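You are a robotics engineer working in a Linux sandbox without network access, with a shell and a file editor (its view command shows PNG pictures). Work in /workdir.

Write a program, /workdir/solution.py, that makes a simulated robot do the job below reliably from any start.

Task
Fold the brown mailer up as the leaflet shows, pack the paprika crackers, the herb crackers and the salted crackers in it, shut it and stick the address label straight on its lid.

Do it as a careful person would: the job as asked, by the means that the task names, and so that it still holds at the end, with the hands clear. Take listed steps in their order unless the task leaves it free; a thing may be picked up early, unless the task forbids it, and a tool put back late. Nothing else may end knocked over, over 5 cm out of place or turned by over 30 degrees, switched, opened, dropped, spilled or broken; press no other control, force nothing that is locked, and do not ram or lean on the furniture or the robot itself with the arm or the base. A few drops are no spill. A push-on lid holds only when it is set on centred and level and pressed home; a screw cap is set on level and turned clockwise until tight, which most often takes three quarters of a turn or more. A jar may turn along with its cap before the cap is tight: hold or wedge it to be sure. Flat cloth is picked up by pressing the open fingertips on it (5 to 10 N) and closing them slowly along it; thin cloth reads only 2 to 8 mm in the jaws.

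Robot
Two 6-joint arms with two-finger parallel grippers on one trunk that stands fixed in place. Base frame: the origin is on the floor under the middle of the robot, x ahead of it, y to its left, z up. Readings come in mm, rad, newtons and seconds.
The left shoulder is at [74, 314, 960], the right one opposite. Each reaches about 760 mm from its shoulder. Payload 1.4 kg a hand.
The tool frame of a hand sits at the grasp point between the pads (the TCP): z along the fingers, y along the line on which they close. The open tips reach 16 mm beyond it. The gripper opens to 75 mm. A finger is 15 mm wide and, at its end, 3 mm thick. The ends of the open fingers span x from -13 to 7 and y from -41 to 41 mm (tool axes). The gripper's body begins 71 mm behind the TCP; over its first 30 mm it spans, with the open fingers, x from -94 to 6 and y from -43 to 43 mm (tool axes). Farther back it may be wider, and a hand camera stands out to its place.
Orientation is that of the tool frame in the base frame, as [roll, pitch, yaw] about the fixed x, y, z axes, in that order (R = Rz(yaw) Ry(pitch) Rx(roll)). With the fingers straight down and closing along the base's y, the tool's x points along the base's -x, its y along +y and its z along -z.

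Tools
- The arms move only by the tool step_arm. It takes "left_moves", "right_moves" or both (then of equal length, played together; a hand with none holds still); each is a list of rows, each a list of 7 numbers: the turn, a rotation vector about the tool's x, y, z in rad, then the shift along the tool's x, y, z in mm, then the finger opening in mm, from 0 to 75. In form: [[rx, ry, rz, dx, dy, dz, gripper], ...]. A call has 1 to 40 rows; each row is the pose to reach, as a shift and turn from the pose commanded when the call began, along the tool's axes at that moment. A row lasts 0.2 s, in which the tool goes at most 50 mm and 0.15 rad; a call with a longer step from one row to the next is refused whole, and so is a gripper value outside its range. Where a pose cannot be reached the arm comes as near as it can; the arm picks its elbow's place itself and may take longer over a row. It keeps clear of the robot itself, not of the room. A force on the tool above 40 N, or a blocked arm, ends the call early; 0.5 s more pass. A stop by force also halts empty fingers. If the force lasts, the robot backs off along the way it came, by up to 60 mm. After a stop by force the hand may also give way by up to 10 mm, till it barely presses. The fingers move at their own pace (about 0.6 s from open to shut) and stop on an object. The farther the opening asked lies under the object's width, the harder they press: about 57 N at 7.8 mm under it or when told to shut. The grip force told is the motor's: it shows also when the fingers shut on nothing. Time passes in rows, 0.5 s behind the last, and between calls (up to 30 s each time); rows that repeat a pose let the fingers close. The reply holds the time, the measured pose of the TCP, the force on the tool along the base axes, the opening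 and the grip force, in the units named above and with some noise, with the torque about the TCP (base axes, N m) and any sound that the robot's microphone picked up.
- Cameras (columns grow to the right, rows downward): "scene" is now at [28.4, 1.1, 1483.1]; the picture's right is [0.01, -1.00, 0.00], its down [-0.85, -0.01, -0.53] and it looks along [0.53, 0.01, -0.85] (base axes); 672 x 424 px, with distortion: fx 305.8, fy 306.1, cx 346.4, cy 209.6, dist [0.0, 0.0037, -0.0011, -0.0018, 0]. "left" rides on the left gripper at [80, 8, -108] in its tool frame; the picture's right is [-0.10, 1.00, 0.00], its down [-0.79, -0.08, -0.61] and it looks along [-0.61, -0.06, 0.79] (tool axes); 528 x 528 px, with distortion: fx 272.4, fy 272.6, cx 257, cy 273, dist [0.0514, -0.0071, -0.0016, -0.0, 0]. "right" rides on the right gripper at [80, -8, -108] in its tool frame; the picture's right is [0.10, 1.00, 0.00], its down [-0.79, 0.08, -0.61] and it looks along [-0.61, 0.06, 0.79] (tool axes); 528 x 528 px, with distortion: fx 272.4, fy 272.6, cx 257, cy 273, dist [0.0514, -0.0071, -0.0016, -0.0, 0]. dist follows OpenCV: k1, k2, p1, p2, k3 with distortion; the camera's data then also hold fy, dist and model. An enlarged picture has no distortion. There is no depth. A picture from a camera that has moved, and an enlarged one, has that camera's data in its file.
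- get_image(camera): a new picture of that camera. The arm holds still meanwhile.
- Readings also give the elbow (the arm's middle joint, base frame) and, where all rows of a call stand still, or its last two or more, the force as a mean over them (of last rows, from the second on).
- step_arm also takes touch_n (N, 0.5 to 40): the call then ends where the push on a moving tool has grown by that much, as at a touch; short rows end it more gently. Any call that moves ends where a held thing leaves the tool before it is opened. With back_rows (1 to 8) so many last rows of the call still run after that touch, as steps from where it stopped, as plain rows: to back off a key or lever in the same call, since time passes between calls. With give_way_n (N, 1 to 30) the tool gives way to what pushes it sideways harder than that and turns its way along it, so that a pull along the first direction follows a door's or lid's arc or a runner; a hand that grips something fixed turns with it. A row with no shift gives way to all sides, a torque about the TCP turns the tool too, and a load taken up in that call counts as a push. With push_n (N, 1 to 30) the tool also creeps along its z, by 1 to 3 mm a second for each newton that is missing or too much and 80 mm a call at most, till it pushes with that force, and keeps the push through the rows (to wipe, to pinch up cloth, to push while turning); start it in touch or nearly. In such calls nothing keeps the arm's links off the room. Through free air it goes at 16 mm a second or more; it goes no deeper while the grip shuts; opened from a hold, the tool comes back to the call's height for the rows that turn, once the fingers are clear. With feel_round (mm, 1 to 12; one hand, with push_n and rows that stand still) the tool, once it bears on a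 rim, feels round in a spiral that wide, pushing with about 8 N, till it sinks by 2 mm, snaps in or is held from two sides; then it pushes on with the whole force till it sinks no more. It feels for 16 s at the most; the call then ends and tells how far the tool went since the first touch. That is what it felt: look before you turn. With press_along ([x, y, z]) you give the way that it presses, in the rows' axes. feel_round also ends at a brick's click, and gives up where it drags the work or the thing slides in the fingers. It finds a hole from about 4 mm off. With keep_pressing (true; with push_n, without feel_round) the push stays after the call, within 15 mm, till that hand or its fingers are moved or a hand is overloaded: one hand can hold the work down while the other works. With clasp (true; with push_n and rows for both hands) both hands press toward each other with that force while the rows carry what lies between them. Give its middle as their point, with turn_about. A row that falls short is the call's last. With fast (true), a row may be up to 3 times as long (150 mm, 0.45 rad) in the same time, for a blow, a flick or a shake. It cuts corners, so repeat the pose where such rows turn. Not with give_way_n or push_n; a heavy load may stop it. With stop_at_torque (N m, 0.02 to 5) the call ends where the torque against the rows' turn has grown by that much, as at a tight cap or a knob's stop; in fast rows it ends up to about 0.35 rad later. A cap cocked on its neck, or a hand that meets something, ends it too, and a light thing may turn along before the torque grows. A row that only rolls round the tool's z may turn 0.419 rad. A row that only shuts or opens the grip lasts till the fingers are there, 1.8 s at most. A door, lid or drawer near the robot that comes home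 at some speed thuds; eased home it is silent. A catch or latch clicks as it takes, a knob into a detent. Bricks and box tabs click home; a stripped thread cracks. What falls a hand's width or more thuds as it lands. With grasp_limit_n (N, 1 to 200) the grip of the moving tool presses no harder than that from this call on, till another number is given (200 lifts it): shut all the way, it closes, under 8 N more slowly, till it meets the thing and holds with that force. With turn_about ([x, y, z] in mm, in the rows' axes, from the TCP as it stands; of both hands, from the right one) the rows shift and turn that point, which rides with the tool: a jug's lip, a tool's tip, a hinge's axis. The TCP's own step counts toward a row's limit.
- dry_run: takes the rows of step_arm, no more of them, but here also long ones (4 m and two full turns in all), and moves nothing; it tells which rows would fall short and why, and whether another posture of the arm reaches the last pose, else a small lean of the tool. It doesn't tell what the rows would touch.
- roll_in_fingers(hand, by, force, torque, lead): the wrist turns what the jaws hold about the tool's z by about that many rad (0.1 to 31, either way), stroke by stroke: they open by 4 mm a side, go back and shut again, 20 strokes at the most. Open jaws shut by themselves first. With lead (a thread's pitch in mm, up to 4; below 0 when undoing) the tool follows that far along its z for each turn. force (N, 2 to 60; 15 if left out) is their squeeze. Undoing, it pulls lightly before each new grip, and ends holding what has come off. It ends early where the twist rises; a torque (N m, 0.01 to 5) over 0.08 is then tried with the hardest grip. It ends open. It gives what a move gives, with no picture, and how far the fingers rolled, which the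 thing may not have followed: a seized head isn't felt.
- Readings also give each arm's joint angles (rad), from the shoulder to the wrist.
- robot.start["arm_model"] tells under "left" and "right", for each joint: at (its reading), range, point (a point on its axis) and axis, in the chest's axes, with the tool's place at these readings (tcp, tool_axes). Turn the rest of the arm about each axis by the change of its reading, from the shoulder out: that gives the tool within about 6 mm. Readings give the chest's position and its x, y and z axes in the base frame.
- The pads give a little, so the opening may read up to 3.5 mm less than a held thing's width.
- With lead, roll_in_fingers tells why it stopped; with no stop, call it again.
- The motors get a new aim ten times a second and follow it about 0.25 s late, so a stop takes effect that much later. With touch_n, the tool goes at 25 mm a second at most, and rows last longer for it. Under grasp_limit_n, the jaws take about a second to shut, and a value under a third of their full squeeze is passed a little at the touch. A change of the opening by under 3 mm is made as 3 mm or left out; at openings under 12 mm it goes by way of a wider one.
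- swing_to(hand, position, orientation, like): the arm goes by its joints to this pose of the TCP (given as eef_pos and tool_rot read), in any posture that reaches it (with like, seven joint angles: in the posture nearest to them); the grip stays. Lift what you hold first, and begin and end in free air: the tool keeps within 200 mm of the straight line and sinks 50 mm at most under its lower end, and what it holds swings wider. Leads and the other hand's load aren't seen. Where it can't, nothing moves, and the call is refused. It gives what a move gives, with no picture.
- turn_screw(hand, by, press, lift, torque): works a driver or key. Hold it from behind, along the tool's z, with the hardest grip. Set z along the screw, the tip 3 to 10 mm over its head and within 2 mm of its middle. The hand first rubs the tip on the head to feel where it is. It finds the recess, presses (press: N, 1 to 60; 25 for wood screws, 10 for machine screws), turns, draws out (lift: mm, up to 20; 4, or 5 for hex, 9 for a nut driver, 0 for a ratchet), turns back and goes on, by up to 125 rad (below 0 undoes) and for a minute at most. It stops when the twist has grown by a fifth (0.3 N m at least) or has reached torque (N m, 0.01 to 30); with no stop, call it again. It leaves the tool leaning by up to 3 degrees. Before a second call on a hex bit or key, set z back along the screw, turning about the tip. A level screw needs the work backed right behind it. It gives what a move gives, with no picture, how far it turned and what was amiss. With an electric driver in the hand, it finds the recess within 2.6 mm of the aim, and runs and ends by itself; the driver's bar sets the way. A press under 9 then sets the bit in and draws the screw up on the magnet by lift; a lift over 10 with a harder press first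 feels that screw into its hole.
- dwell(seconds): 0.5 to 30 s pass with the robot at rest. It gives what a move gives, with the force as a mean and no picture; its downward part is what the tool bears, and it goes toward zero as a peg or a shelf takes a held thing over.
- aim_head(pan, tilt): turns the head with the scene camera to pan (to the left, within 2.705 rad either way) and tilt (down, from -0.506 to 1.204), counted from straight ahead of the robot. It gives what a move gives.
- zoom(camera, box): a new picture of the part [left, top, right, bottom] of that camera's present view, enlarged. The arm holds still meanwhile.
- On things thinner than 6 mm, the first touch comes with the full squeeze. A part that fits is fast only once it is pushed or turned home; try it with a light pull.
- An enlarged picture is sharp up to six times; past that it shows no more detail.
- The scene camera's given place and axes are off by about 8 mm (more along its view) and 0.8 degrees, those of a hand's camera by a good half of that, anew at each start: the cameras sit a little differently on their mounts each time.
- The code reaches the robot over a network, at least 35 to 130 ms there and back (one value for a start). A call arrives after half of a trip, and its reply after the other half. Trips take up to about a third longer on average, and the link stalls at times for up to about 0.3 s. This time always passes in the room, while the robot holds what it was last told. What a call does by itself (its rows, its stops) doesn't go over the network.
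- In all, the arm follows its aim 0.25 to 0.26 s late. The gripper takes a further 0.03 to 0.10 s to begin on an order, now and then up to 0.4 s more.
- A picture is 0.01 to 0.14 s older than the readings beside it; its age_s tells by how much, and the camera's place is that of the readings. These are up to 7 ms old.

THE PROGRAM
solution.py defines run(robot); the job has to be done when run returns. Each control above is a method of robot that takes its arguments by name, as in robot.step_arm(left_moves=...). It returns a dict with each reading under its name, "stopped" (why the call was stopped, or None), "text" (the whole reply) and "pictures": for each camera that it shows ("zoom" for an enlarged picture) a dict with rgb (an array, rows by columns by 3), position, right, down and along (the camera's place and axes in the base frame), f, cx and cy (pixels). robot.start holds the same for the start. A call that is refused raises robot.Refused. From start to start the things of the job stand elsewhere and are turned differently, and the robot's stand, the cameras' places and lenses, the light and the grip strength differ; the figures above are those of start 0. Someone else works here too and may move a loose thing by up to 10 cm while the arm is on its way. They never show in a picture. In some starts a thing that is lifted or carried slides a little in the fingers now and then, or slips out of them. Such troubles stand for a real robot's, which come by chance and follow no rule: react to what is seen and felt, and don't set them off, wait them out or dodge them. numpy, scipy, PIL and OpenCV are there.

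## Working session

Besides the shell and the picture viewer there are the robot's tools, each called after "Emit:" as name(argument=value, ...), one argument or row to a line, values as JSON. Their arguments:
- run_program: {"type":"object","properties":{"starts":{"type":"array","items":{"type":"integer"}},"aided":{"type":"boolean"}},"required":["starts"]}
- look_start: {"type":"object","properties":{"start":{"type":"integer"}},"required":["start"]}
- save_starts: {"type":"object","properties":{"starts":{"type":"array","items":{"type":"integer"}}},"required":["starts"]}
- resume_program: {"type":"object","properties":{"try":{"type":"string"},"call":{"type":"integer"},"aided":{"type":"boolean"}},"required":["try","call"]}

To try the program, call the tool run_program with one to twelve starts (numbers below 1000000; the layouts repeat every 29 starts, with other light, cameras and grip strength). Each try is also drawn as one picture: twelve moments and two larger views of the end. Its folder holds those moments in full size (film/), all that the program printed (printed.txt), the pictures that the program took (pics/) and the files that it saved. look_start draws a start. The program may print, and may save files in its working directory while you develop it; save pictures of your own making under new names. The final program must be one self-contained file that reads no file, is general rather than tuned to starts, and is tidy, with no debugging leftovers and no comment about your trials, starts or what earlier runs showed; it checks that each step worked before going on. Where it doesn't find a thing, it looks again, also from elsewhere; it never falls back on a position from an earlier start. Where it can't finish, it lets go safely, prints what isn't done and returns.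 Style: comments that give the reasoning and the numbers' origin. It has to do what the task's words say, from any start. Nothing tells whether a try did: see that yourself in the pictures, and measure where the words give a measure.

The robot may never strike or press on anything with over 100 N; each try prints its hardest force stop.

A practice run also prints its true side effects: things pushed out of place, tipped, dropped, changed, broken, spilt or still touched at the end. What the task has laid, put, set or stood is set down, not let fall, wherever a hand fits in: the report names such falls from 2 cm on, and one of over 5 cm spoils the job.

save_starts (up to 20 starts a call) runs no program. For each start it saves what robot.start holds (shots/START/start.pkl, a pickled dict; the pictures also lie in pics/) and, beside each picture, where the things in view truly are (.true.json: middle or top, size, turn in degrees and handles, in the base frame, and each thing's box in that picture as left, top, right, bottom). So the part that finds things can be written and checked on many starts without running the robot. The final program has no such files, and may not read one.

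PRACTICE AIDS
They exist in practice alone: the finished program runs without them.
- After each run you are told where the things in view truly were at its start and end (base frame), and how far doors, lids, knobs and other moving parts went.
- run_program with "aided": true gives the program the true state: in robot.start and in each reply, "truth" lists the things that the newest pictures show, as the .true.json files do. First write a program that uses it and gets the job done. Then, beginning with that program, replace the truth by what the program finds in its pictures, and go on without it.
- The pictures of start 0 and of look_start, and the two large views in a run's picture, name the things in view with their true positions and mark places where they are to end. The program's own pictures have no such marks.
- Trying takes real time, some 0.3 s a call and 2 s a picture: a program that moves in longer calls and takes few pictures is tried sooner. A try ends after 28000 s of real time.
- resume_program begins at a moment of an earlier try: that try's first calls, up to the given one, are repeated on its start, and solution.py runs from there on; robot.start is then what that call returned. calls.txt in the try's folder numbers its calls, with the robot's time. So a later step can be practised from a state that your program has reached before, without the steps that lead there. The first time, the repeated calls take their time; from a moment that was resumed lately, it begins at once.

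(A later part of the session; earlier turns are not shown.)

```bash
cd /workdir && ls -la m src && wc -l m/*.py src/*.py && cat m/a_geom.py
```

```text
m:
total 68
drwxr-xr-x 2 agent agent  4096 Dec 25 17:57 .
drwxr-xr-x 8 agent agent  4096 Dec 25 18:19 ..
-rw-r--r-- 1 agent agent  9105 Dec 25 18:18 a_geom.py
-rw-r--r-- 1 agent agent  5145 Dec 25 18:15 b_mailer.py
-rw-r--r-- 1 agent agent 15204 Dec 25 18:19 c_motion.py
-rw-r--r-- 1 agent agent  8178 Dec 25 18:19 d_vision.py
-rw-r--r-- 1 agent agent 10282 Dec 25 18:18 e_calib.py
-rw-r--r-- 1 agent agent  1966 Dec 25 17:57 x_collect.py

src:
total 216
drwxr-xr-x 2 agent agent  4096 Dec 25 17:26 .
drwxr-xr-x 8 agent agent  4096 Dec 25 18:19 ..
-rw-r--r-- 1 agent agent  8930 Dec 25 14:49 b.py
-rw-r--r-- 1 agent agent  2922 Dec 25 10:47 box.py
-rw-r--r-- 1 agent agent  1295 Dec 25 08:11 e1.py
-rw-r--r-- 1 agent agent   389 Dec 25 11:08 e10.py
-rw-r--r-- 1 agent agent   675 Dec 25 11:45 e11.py
-rw-r--r-- 1 agent agent   814 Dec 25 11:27 e12.py
-rw-r--r-- 1 agent agent   579 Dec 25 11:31 e13.py
-rw-r--r-- 1 agent agent   107 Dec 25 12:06 e14.py
-rw-r--r-- 1 agent agent   171 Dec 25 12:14 e15.py
-rw-r--r-- 1 agent agent   638 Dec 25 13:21 e16.py
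-rw-r--r-- 1 agent agent  2121 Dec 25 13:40 e17.py
-rw-r--r-- 1 agent agent   611 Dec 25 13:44 e18.py
-rw-r--r-- 1 agent agent   567 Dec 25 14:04 e19.py
-rw-r--r-- 1 agent agent  1544 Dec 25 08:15 e2.py
-rw-r--r-- 1 agent agent  2373 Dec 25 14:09 e20.py
-rw-r--r-- 1 agent agent   557 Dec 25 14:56 e21.py
-rw-r--r-- 1 agent agent  2868 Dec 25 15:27 e22.py
-rw-r--r-- 1 agent agent   263 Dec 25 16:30 e23.py
-rw-r--r-- 1 agent agent   773 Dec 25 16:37 e24.py
-rw-r--r-- 1 agent agent   902 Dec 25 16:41 e25.py
-rw-r--r-- 1 agent agent  1656 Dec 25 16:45 e26.py
-rw-r--r-- 1 agent agent  1177 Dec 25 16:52 e27.py
-rw-r--r-- 1 agent agent   487 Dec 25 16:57 e28.py
-rw-r--r-- 1 agent agent  3065 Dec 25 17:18 e29.py
-rw-r--r-- 1 agent agent  1090 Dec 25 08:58 e3.py
-rw-r--r-- 1 agent agent  3804 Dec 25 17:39 e30.py
-rw-r--r-- 1 agent agent   700 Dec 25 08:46 e4.py
-rw-r--r-- 1 agent agent   524 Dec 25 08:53 e5.py
-rw-r--r-- 1 agent agent   813 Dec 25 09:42 e6.py
-rw-r--r-- 1 agent agent  1869 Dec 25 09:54 e7.py
-rw-r--r-- 1 agent agent   240 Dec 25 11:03 e8.py
-rw-r--r-- 1 agent agent   718 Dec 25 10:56 e9.py
-rw-r--r-- 1 agent agent  1165 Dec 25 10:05 geo.py
-rw-r--r-- 1 agent agent  3700 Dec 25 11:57 k.py
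-rw-r--r-- 1 agent agent  2447 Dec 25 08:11 lib0.py
-rw-r--r-- 1 agent agent  1256 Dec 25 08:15 lib1.py
-rw-r--r-- 1 agent agent  6868 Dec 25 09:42 lib2.py
-rw-r--r-- 1 agent agent  4549 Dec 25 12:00 plan.py
-rw-r--r-- 1 agent agent 22438 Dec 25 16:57 st.py
-rw-r--r-- 1 agent agent  8878 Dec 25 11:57 st_old.py
-rw-r--r-- 1 agent agent  1971 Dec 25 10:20 vis0.py
   212 m/a_geom.py
    98 m/b_mailer.py
   321 m/c_motion.py
   163 m/d_vision.py
   181 m/e_calib.py
    29 m/x_collect.py
   133 src/b.py
    37 src/box.py
    29 src/e1.py
     8 src/e10.py
    11 src/e11.py
    15 src/e12.py
     9 src/e13.py
     3 src/e14.py
     3 src/e15.py
     9 src/e16.py
    21 src/e17.py
    11 src/e18.py
     9 src/e19.py
    29 src/e2.py
    28 src/e20.py
     7 src/e21.py
    29 src/e22.py
     3 src/e23.py
     8 src/e24.py
    11 src/e25.py
    20 src/e26.py
    14 src/e27.py
     6 src/e28.py
    33 src/e29.py
    21 src/e3.py
    37 src/e30.py
    11 src/e4.py
    12 src/e5.py
    18 src/e6.py
    36 src/e7.py
     5 src/e8.py
    13 src/e9.py
    17 src/geo.py
    55 src/k.py
    51 src/lib0.py
    29 src/lib1.py
   113 src/lib2.py
    56 src/plan.py
   275 src/st.py
   123 src/st_old.py
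    31 src/vis0.py
  2393 total
"""Fold the brown mailer, pack the three cracker boxes, shut it and label it.

The arms are soft and their readings are a few degrees off, so the program first
calibrates both arms and all cameras against the flat blank, whose shape it knows.
From then on it follows the mailer by fitting a folding model to enlarged scene
pictures, and gives every move in the mailer's own frame. Creased card springs back
by about half of its furthest fold, so most creases are bent well past their goal.

Units are mm, newtons and degrees; joint angles are in rad.
"""
from collections import namedtuple

import cv2
import numpy as np
from scipy.optimize import least_squares
from scipy.sparse.csgraph import dijkstra
from scipy.spatial.transform import Rotation


class Trouble(Exception):
    """A step did not work out; the hands let go and it may be tried again."""


# ------------------------------------------------------------------ geometry

X, Y, Z = np.eye(3)
SIDE = {'left': 1, 'right': -1}
DOWN = np.diag([-1.0, 1.0, -1.0])  # fingers down, closing along y, camera toward the robot


def other(hand):
    return 'left' if hand == 'right' else 'right'


def sin(deg):
    return np.sin(np.radians(deg))


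def cos(deg):
    return np.cos(np.radians(deg))


def norm(v):
    return np.linalg.norm(v, axis=-1)


def unit(v):
    v = np.asarray(v, float)
    return v / norm(v)[..., None]


def transposed(R):
    return np.swapaxes(R, -1, -2)


def exp_rot(v):
    """Matrices of rotation vectors (rad)."""
    v = np.asarray(v, float)
    return Rotation.from_rotvec(v.reshape(-1, 3)).as_matrix().reshape(v.shape[:-1] + (3, 3))


def log_rot(R):
    """Rotation vectors (rad) of matrices."""
    return Rotation.from_matrix(R.reshape(-1, 3, 3)).as_rotvec().reshape(R.shape[:-1])


def rot(axis, deg):
    return exp_rot(unit(axis) * np.radians(deg)[..., None])


def frame(z, y):
    """Tool axes with the fingers along z, closing as nearly along y as they can."""
    z = unit(z)
    x = unit(np.cross(y, z))
    return np.stack([x, np.cross(z, x), z], -1)


def apply(R, v):
    return (R @ v[..., None])[..., 0]


def newton_step(misses, size, scale):
    """One Gauss-Newton step on `misses`, which takes a batch of steps. Misses far beyond
    `scale` count for little. Returns the step, the misses left, and the normal matrix."""
    batch = misses(np.vstack([np.zeros(size), 0.01 * np.eye(size)]))
    slopes, step = (batch[1:] - batch[0]).T / 0.01, np.zeros(size)
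    for _ in range(6):
        weighted = slopes.T / (1 + ((batch[0] + slopes @ step) / scale) ** 2)
        step = -np.linalg.solve(weighted @ slopes, weighted @ batch[0])
    return step, batch[0] + slopes @ step, weighted @ slopes


# A block is an obstacle: its middle, its axes and its half sizes.
Block = namedtuple('Block', 'centre axes half')


def block_gap(points, block):
    """Signed distance from points to a block."""
    d = np.abs((points - block.centre) @ block.axes) - block.half
    return norm(np.maximum(d, 0)) + np.minimum(d.max(-1), 0)


# ------------------------------------------------------------------ the arms

# Link sizes and joint ranges are those of robot.start["arm_model"]. The joints are
# counted alike on both sides: yaw, shoulder, elbow, wrist pitch, wrist yaw, roll.
# The program's own tool point is the middle between the fingertips, 16 mm past the TCP.
TIP = 16.0
UPPER_ARM, FOREARM, WRIST, HAND = 264.0, np.array([245.0, 0, 60]), 74.0, np.array([44.0, 0, 166.3 + TIP])
AHEAD = np.array([[0, 0, 1.0], [0, 1, 0], [-1, 0, 0]])
LOWEST = np.array([-2.5, -1.54, -1.535, -1.536, -1.536, -2.06])
HIGHEST = np.array([2.5, 2.06, 1.48, 1.536, 1.536, 2.06])
TRUNK = Block(np.array([0, 0, 500.0]), np.eye(3), np.array([162, 400, 360.0]))  # the arms refuse to enter it


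def shoulder(side):
    return np.array([60, 300.0 * side, 960])


def forward(side, q):
    """Fingertip point, tool axes, and a point and an axis of each joint."""
    q = np.asarray(q, float)
    R0 = exp_rot(Z * q[..., 0:1])
    R1 = R0 @ exp_rot(Y * q[..., 1:2])
    R2 = R1 @ exp_rot(Y * q[..., 2:3])
    R3 = R2 @ exp_rot(Y * q[..., 3:4])
    R = R3 @ exp_rot(Z * q[..., 4:5]) @ exp_rot(X * q[..., 5:6]) @ AHEAD
    p1 = shoulder(side) + 20 * R0[..., 0]
    p2 = p1 + UPPER_ARM * R1[..., 2]
    p3 = p2 + R2 @ FOREARM
    p4 = p3 + WRIST * R3[..., 0]
    points = np.stack([p1 - 20 * R0[..., 0], p1, p2, p3, p4, p4], -2)
    axes = np.stack([R0[..., 2], R0[..., 1], R0[..., 1], R0[..., 1], R3[..., 2], R[..., 2]], -2)
    return p4 + R @ HAND, R, points, axes


def inverse(side, P, R):
    """Joint angles for a fingertip pose, and how far (rad) they stay from the nearest limit."""
    W = P - R @ HAND - shoulder(side)
    yaw = np.arctan2(W[..., 1], W[..., 0])
    L = exp_rot(-Z * yaw[..., None]) @ R
    pitch = (np.arctan2(-L[..., 2, 2], L[..., 0, 2]) + 1.8) % (2 * np.pi) - 1.8
    swing = np.arcsin(np.clip(L[..., 1, 2], -1, 1))
    T = exp_rot(-Z * swing[..., None]) @ exp_rot(-Y * pitch[..., None]) @ L
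    out = np.hypot(W[..., 0], W[..., 1]) - 20 - WRIST * np.cos(pitch)
    up = W[..., 2] + WRIST * np.sin(pitch)
    fore = norm(FOREARM)
    stretch = (out ** 2 + up ** 2 - UPPER_ARM ** 2 - fore ** 2) / (2 * UPPER_ARM * fore)
    bend = np.arccos(np.clip(stretch, -1, 1))
    lift = np.arctan2(out, up) - np.arctan2(fore * np.sin(bend), UPPER_ARM + fore * np.cos(bend))
    elbow = bend - np.arctan2(FOREARM[0], FOREARM[2])
    q = np.stack([yaw, lift, elbow, pitch - lift - elbow, swing, np.arctan2(T[..., 2, 1], T[..., 1, 1])], -1)
    room = np.minimum(q - LOWEST, HIGHEST - q).min(-1)
    return q, np.minimum(room, np.minimum(bend - 0.3, (0.98 - stretch) * 5))  # a straight elbow is a limit too


def robot_joints(side, q):
    """The seven angles by which the robot itself names this posture."""
    return [-side * q[0], q[1], 0.0, q[2] + np.pi / 2, q[3], np.pi / 2 + side * q[4], -side * q[5]]


def weight_torque(side, q):
    """Torque (N m) of the arm's own weight on each joint, from rough link masses."""
    P, R, points, axes = forward(side, q)
    middles = np.concatenate([(points[..., 1:4, :] + points[..., 2:5, :]) / 2, points[..., 4:5, :],
                              (P + R @ [-44, 0, -101])[..., None, :]], -2)
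    borne = np.triu(np.ones((6, 5)), -1) * [1.5, 1.0, 0.45, 0.4, 0.7]
    lever = borne @ middles - borne.sum(1)[:, None] * points
    return (np.cross(lever, -9.81e-3 * Z) * axes).sum(-1)


# The hand as points and balls (x, y, z, radius) from the fingertips, measured in the scene
# camera's pictures. A finger is a wedge that widens toward -x; its y counts from the pad.
FINGER = np.array([(7, 0, z, 0) for z in np.linspace(0, -71, 6)]
                  + [(-6, 0, 0, 0), (-25, 0, -24, 0), (-47, 0, -46, 0), (-68, 0, -64, 0), (-94, 0, -73, 0),
                     (7, 3, 0, 0), (-6, 3, 0, 0), (7, 4.5, -15, 0), (-15, 4.5, -12, 0), (7, 6.5, -30, 0),
                     (-30, 6.5, -30, 0), (7, 15, -51, 0), (-52, 15, -51, 0)]
                  + [(x, 25, -72, 0) for x in np.linspace(7, -94, 5)], float)
PALM = np.array([(x, y, -95, 9) for x in (-86, -65, -44, -23, -2) for y in (-37, -12, 12, 37)]
                + [(-44, 0, z, 30) for z in (-126, -151, -176, -201)]
                + [(x, 0, -136, 8) for x in (0, 20, 40, 60)] + [(80, 0, -128, 14)], float)
RADII = np.r_[np.zeros(2 * len(FINGER)), PALM[:, 3], 33, 33, 34, 34, [40] * 5]
FEW = np.r_[0, 5, 10, 20, 23, len(FINGER) + np.array([0, 5, 10, 20, 23]), 2 * len(FINGER):len(RADII)]
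NEAR_TIP = np.r_[np.tile(norm(FINGER[:, :3]) < 35, 2), np.zeros(len(RADII) - 2 * len(FINGER), bool)]


def arm_balls(side, q, opening):
    """Middles of the balls (see RADII) that make up fingers, palm, wrist and forearm."""
    P, R, points, axes = forward(side, q)
    finger = FINGER[:, :3] + Y * opening / 2
    hand = P[..., None, :] + np.vstack([finger, finger * [1, -1, 1], PALM[:, :3]]) @ transposed(R)
    elbow, bend, wrist = (points[..., k, :] for k in (2, 3, 4))
    arm = ([wrist + axes[..., 4, :] * k for k in (47, 70)] + [bend, (bend + wrist) / 2]
           + [bend + (elbow - bend) * k for k in (0.12, 0.3, 0.5, 0.7, 1)])
    return np.concatenate([hand, np.stack(arm, -2)], -2)


def hand_gap(P, R, opening, points):
    """Rough distance from a hand to the nearest of some points; each part is cut out by planes."""
    local = ((points - P[..., None, :]) @ R).astype(np.float32)
    x, y, z = local[..., 0], np.abs(local[..., 1]), local[..., 2]
    out = y - opening / 2
    parts = [(-out, z, -46 - z, x - 7, (-x - 6) * 0.746 + z * 0.665, (out - 3) * 0.98 + z * 0.2),  # finger's end
             (-out, z + 46, -87 - z, x - 7, -x - 95, (-x - 47) * 0.5 + (z + 46) * 0.867, out - 25,
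              (out - 13) * 0.9 + (z + 46) * 0.43),  # finger's root
             (x - 7, -x - 95, y - 46, z + 87, -104 - z),  # rail
             (np.hypot(x + 44, y) - 30, z + 104, -215 - z),  # motor
             (np.abs(x - 80) - 15, y - 22, np.abs(z + 124) - 16),  # camera
             (x - 70, -x - 15, y - 9, np.abs(z + 136) - 8)]  # its stem
    return np.min([np.maximum.reduce(part) for part in parts], 0).min(-1)
```

```bash
cd /workdir && cat m/b_mailer.py m/d_vision.py && cat ld.py t5.py
```

```text
# ------------------------------------------------------------------ the mailer

# The mailer's frame: origin on the table under the middle of the base, x toward the lid,
# y to the left. All sizes were measured in pictures of the flat blank.
CARD = 2.8  # thickness; the creases lie in the card's middle plane
WALL_X, SIDE_Y, LID_X, TUCK_X = 56.5, 98.2, 114.5, 223.7  # where the main creases run on the blank

# A panel hangs on its parent by a crease through `crease`, and lies in direction `away` from it.
Panel = namedtuple('Panel', 'parent crease away outline')


def rectangle(x0, x1, y0, y1):
    return [(x0, y0), (x1, y0), (x1, y1), (x0, y1)]


def with_mirror(half):
    return half + [(x, -y) for x, y in half[::-1] if y]


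def make_panels():
    panels = {
        'base': Panel(None, None, None, rectangle(-WALL_X, WALL_X, -SIDE_Y, SIDE_Y)),
        'front': Panel('base', (-WALL_X, 0), (-1, 0), with_mirror(
            [(-WALL_X, 95.5), (-114, 95.5), (-114, 10.5), (-108.6, 9), (-104.9, 5.2), (-103.5, 0)])),
        'back': Panel('base', (WALL_X, 0), (1, 0), rectangle(WALL_X, LID_X, -95.5, 95.5)),
        'lid': Panel('back', (LID_X, 0), (1, 0), rectangle(LID_X, TUCK_X, -87.7, 87.7)),
        'tuck': Panel('lid', (TUCK_X, 0), (1, 0), with_mirror(
            [(TUCK_X, -82.2), (254.5, -82.2), (262.5, -80.6), (269.3, -76), (273.9, -69.2), (275.5, -61)]))}
    ear = [(59.3, 94.8), (112, 94.8), (110.3, 123.4), (96.3, 147.7), (62.8, 147.7), (59.3, 144.5)]
    inner = [(-53.5, 163), (53.5, 163), (50.8, 219.6), (40.5, 219.6), (38.5, 222.5), (20, 222.5), (18, 219.6),
             (-18, 219.6), (-20, 222.5), (-38.5, 222.5), (-40.5, 219.6), (-50.8, 219.6)]
    wing = [(117, 86), (217.2, 86), (200.3, 136.1), (163.5, 136.1), (147.8, 126.4), (131.3, 113.3), (123.5, 105),
            (117, 96)]
    for hand, s in SIDE.items():
        for name, parent, crease, outline, flip in (
                ('front ear', 'front', 94.8, ear, -1), ('back ear', 'back', 94.8, ear, 1),
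                ('outer', 'base', SIDE_Y, rectangle(-58, 58, SIDE_Y, 156.3), 1),
                ('top', hand + ' outer', 156.3, rectangle(-54, 54, 156.3, 163), 1),
                ('inner', hand + ' top', 163, inner, 1), ('wing', 'lid', 86, wing, 1)):
            panels[f'{hand} {name}'] = Panel(parent, (0, s * crease), (0, s),
                                             [(flip * x, s * y) for x, y in outline][::flip * s])
    return panels


PANELS = make_panels()  # outlines run anticlockwise
BLANK = np.array(with_mirror([
    (-103.5, 0), (-104.9, 5.2), (-108.6, 9), (-114, 10.5), (-114, 95.5), (-112, 96), (-110.3, 123.4),
    (-96.3, 147.7), (-62.8, 147.7), (-59.3, 144.5), (-58, 144.5), (-58, 157.3), (-53.5, 157.3), (-50.8, 219.6),
    (-40.5, 219.6), (-38.5, 222.5), (-20, 222.5), (-18, 219.6), (18, 219.6), (20, 222.5), (38.5, 222.5),
    (40.5, 219.6), (50.8, 219.6), (53.5, 157.3), (58, 157.3), (58, 144.5), (59.3, 144.5), (62.8, 147.7),
    (96.3, 147.7), (110.3, 123.4), (112, 96), (117, 96), (119.5, 99), (123.5, 105), (131.3, 113.3),
    (147.8, 126.4), (163.5, 136.1), (200.3, 136.1), (217.2, 87.7), (223.7, 87.7), (223.7, 82.2), (254.5, 82.2),
    (262.5, 80.6), (269.3, 76), (273.9, 69.2), (275.5, 61)]))[::-1]


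def folded(angles):
    """For each panel the turn and shift that take its flat points (x, y, 0) to the mailer's frame."""
    poses = {'base': (np.eye(3), CARD / 2 * Z)}
    for name, panel in PANELS.items():
        if panel.parent:
            R, t = poses[panel.parent]
            crease = np.array([*panel.crease, 0.0])
            turn = rot([panel.away[1], -panel.away[0], 0], angles.get(name, 0.0))
            poses[name] = R @ turn, t + apply(R, crease - turn @ crease)
    return poses


def edge_points(outline, step):
    """Points along the longer edges of an outline, clear of its corners, with their outward normals."""
    points, normals = [], []
    outline = np.asarray(outline, float)
    for a, b in zip(outline, np.roll(outline, -1, 0)):
        length = norm(b - a)
        if length >= 7:
            count, along = max(1, int((length - 4) / step)), (b - a) / length
            points += [[*(a + along * (2 + (length - 4) * (k + 0.5) / count)), 0] for k in range(count)]
            normals += [[along[1], -along[0], 0]] * count
    return np.array(points), np.array(normals)


def cover(outline):
    """Points on and in an outline, dense enough that no finger passes between them."""
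    outline = np.array(outline, np.float32)
    low, high = outline.min(0), outline.max(0)
    rim = [np.linspace(a, b, int(norm(b - a) / 7) + 1, endpoint=False)
           for a, b in zip(outline, np.roll(outline, -1, 0))]
    inside = [(x, y) for x in np.arange(low[0] + 7, high[0] - 3, 14) for y in np.arange(low[1] + 7, high[1] - 3, 14)
              if cv2.pointPolygonTest(outline, (float(x), float(y)), False) > 0]
    return np.pad(np.vstack(rim + inside), ((0, 0), (0, 1)))


COVER = {name: cover(panel.outline) for name, panel in PANELS.items()}


def card_points(angles, skip=()):
    return np.vstack([COVER[name] @ R.T + t for name, (R, t) in folded(angles).items() if name not in skip])


# ------------------------------------------------------------------ pictures

TABLE_Z = 740.0  # a usual worktop; calibration refines it


class View:
    """A picture with its camera's place P and axes R (right, down, along)."""

    def __init__(self, picture):
        self.rgb = picture['rgb']
        self.P = np.array(picture['position'], float)
        self.R = Rotation.from_matrix(np.stack([picture[k] for k in ('right', 'down', 'along')], 1)).as_matrix()
        self.focal = np.array([picture['f'], picture.get('fy', picture['f'])])
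        self.middle = np.array([picture['cx'], picture['cy']])
        self.dist = picture.get('dist')
        self.size = np.array(self.rgb.shape[1::-1])

    def project(self, points, P=None, R=None):
        d = (points - (self.P if P is None else P)) @ (self.R if R is None else R)
        depth = np.maximum(d[..., 2], 1e-3)
        x, y = d[..., 0] / depth, d[..., 1] / depth
        if self.dist is not None:
            k1, k2, p1, p2, k3 = self.dist
            r2 = np.minimum(x * x + y * y, 3)  # the polynomial means nothing outside the picture
            gain = 1 + k1 * r2 + k2 * r2 ** 2 + k3 * r2 ** 3
            x, y = (x * gain + 2 * p1 * x * y + p2 * (r2 + 2 * x * x),
                    y * gain + p1 * (r2 + 2 * y * y) + 2 * p2 * x * y)
        return np.stack([x, y], -1) * self.focal + self.middle

    def sees(self, pixels, margin=3):
        return ((pixels >= margin) & (pixels < self.size - margin)).all(-1)

    def logs(self, blur=0.7):
        """Logarithms of the colours: their differences do not depend on how bright the light is."""
        return np.log(cv2.GaussianBlur(self.rgb.astype(np.float32), (0, 0), blur) + 4)


def sample(image, pixels):
    """An image read at a 2-d array of pixel positions; NaN outside it."""
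    pixels = np.clip(pixels, -1e4, 1e4).astype(np.float32)
    return cv2.remap(image, pixels[..., 0], pixels[..., 1], cv2.INTER_LINEAR, borderValue=(np.nan,) * 3)


class TopView:
    """An image of the scene camera's redrawn as seen from straight above, true at one height."""

    def __init__(self, view, image, height, middle=(520, 0), half=(380, 640), mm=3.0):
        self.corner, self.mm = np.subtract(middle[:2], half), mm
        x, y = np.mgrid[0:2 * half[0]:mm, 0:2 * half[1]:mm] + self.corner[:, None, None]
        self.x, self.y = x, y
        self.image = sample(image, view.project(np.dstack([x, y, np.full_like(x, height)])))

    def match(self, shapes, turns):
        """Where a pattern of (outline, value) shapes fits best: x, y and turn, and the correlation there."""
        image = np.nan_to_num(self.image, nan=np.nanmedian(self.image))
        best = (np.zeros(3), -1)
        for turn in turns:
            outlines = [np.array(outline) @ rot(Z, turn)[:2, :2].T / self.mm for outline, _ in shapes]
            low = np.vstack(outlines).min(0) - 8
            pattern = np.zeros((np.vstack(outlines).max(0) + 8 - low).astype(int), np.float32)
            for outline, (_, value) in zip(outlines, shapes):
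                cv2.fillPoly(pattern, [np.round((outline - low)[:, ::-1] * 16).astype(np.int32)], value, shift=4)
            _, score, _, spot = cv2.minMaxLoc(cv2.matchTemplate(image, pattern, cv2.TM_CCOEFF_NORMED))
            if score > best[1]:
                best = np.r_[self.corner + (spot[::-1] - low) * self.mm, turn], score
        return best


def centred(length, width):
    return np.array(rectangle(-length / 2, length / 2, -width / 2, width / 2))


def find_blank(view, table_z):
    logs = view.logs()
    top = TopView(view, np.clip(logs[..., 0] - logs[..., 2], 0, 1), table_z, mm=4.0)
    place, score = top.match([(BLANK, 1)], range(-45, 46, 3))
    return place if score > 0.5 else None


def find_table_edge(view, table_z):
    """The table top is the first thing, going outward, that is nearly as bright as its middle."""
    top = TopView(view, view.logs(0.5).min(-1), table_z, (450, 0), (270, 330), 1.0)
    profile = np.nanpercentile(top.image, 75, axis=1)
    rise = profile[8:] - profile[:-8]
    flat_behind = np.array([profile[k + 8:k + 60].min() for k in range(len(rise))]) > np.median(profile[-200:]) - 0.2
    return top.x[np.argmax(np.where(flat_behind, rise, -1)) + 4, 0]


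TRAY = np.array([260.0, 170, 22])  # as high as the boxes on it
FEEDER = np.array([118.0, 120, 75])
FEEDER_BEHIND = 43.0  # from the label's middle to the feeder's
LABEL = np.array([80.0, 60])
CRACKERS = np.array([74.0, 42, 18])


def darkness(view):
    """1 for black and for strong colours, 0 for the table and the card."""
    weakest = view.logs().min(-1)
    return np.clip((np.percentile(weakest, 90) - weakest - 0.9) / 0.4, 0, 1).astype(np.float32)


def find_tray(view, table_z, edge_x):
    top = TopView(view, darkness(view), table_z + 10, mm=4.0)
    top.image[top.x < edge_x + 10] = 0
    place, score = top.match([(centred(*TRAY[:2]), 1)], range(-90, 90, 4))
    return place if score > 0.5 else None


def find_feeder(view, table_z, edge_x):
    """The place of the white label that sticks out of the black feeder, to some millimetres."""
    top = TopView(view, darkness(view), table_z + FEEDER[2])
    top.image[top.x < edge_x + 10] = 0
    place, score = top.match([(centred(*FEEDER[:2]) + [FEEDER_BEHIND, 0], 1), (centred(*LABEL), 0)], range(-40, 41, 4))
    return place if score > 0.4 else None


def fit_rectangle(view, image, place, size, height, reach=10):
    """Move a level rectangle till its sides lie where the image falls off outward; and the share that do."""
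    rim, out = edge_points(centred(*size), 4)
    for reach in (reach, 5, 2.5):
        steps = np.arange(-reach - 1, reach + 1.01, 0.25)
        line = (rim[:, None] + steps[:, None] * out[:, None]) @ rot(Z, place[2]).T + [*place[:2], height]
        values = np.nan_to_num(sample(image, view.project(line)))
        fall = values[:, :-8] - values[:, 8:]
        found = fall.max(1) > 0.4 * np.percentile(fall.max(1), 75)
        offset = steps[4:-4][fall.argmax(1)][found]
        slopes = np.c_[out[:, :2], np.radians(np.cross(rim, out)[:, 2])][found]
        step, left, _ = newton_step(lambda x: np.c_[x @ slopes.T - offset, x * 0.01], 3, reach / 5)
        place = place + np.r_[rot(Z, place[2])[:2, :2] @ step[:2], step[2]]
    return place, np.sum(np.abs(left[:-3]) < 1) / len(rim)


def cracker_colour(view, name):
    """How strongly each pixel shows this box's colour; the brown card stays under 0.1."""
    red, green, blue = np.moveaxis(np.log(np.exp(view.logs()) + 12), -1, 0)  # the 12 calms the dark tray's noise
    return {'paprika': red - green - 0.6 * np.maximum(green - blue, 0) - 0.15,
            'herb': green - np.maximum(red, blue), 'salted': blue - red}[name].astype(np.float32)


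def find_crackers(view, name, top_z, edge_x, **area):
    """Place and turn (of the long side) of a box that lies flat with its top at top_z; None if there is none."""
    top = TopView(view, cracker_colour(view, name), top_z, mm=1.0, **area)
    mask = ((top.image > 0.25) & (top.x > edge_x)).astype(np.uint8)
    mask = cv2.morphologyEx(cv2.morphologyEx(mask, cv2.MORPH_OPEN, np.ones((2, 2))), cv2.MORPH_CLOSE, np.ones((9, 9)))
    blobs = [cv2.convexHull(c) for c in cv2.findContours(mask, cv2.RETR_EXTERNAL, cv2.CHAIN_APPROX_NONE)[0]]
    blobs = [blob for blob in blobs if 0.5 < cv2.contourArea(blob) / CRACKERS[0] / CRACKERS[1] < 1.9]
    if not blobs:
        return None
    hull = max(blobs, key=cv2.contourArea)[:, 0, ::-1] + top.corner - 0.5
    # The sides that face the camera widen the blob, so its two far edges place the box.
    toward = (view.P[:2] - hull.mean(0)) * CRACKERS[2] / (view.P[2] - top_z)
    best = None
    for turn in np.arange(-90, 90, 1.0):
        axes = rot(Z, turn)[:2, :2]
        local, side = hull @ axes, toward @ axes
        excess = np.ptp(local, axis=0) - CRACKERS[:2]
        misfit = np.abs(excess - np.clip(excess, 0, np.abs(side))).sum() + 0.3 * excess.sum()
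        middle = np.where(side < 0, local.max(0) - CRACKERS[:2] / 2, local.min(0) + CRACKERS[:2] / 2)
        if best is None or misfit < best[0]:
            best = misfit, np.r_[axes @ middle, turn]
    return best[1]


import pickle,glob,time,sys,os
for f in sorted(glob.glob('/workdir/m/[a-g]_*.py')): exec(compile(open(f).read(),f,'exec'))
np.set_printoptions(precision=1,suppress=True,linewidth=190)
STARTS=[0,1,2,3,4,5,6,7,8,10,13,14]
def cal(s): return pickle.load(open(f'/workdir/runs/079_start{s}/cal.pkl','rb'))
def pic(o): return list(o['reply']['pictures'].values())[0]
def mont(ims,cols,name='a'):
    h=max(i.shape[0] for i in ims); w=max(i.shape[1] for i in ims); ims=[np.pad(i if i.ndim==3 else np.dstack([i]*3),((0,h-i.shape[0]),(0,w-i.shape[1]),(0,0))) for i in ims]
    ims+=[0*ims[0]]*(-len(ims)%cols); cv2.imwrite(f'/workdir/pics/{name}.png',np.vstack([np.hstack(ims[i:i+cols]) for i in range(0,len(ims),cols)])[...,::-1].astype(np.uint8))
exec(open('ld.py').read()); C=pickle.load(open('cals.pkl','rb'))
for s in STARTS:
    d=cal(s); O=d['out']; T=d['truth']; sh,tu,pl,z,_,true=C[s]
    def V(k): v=View(pic(O[k])); v.P=v.P+sh; v.R=tu@v.R; return v
    def err(p,name,dy=90):
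        if p is None: return None
        t=T[name]; q=rot(Z,true[2]-pl[2])[:2,:2]@(p[:2]-pl[:2])+true[:2]; return np.r_[q-t['centre'][:2],(p[2]+true[2]-pl[2]-t['yaw']-dy+90)%180-90].round().astype(int)
    t0=time.process_time(); b=find_blank(View(pic(O[1])),740); e=find_table_edge(V(1),z); tr=find_tray(V(1),z,e); f=find_feeder(V(1),z,e); v=V(3); l,sc=fit_rectangle(v,v.logs().mean(-1),f,LABEL,z+75)
    o=[err(find_crackers(V(k),n,z+22,e),n+' crackers',0) for k in (1,4) for n in ('paprika','herb','salted')]
    print(s,(b-true).round(),'edge %.0f'%(e+true[0]-pl[0]),'tray',err(tr,'order tray'),'feed',err(f,'address label'),err(l,'address label'),'%.2f'%sc,*o,'%.1f'%(time.process_time()-t0))
```

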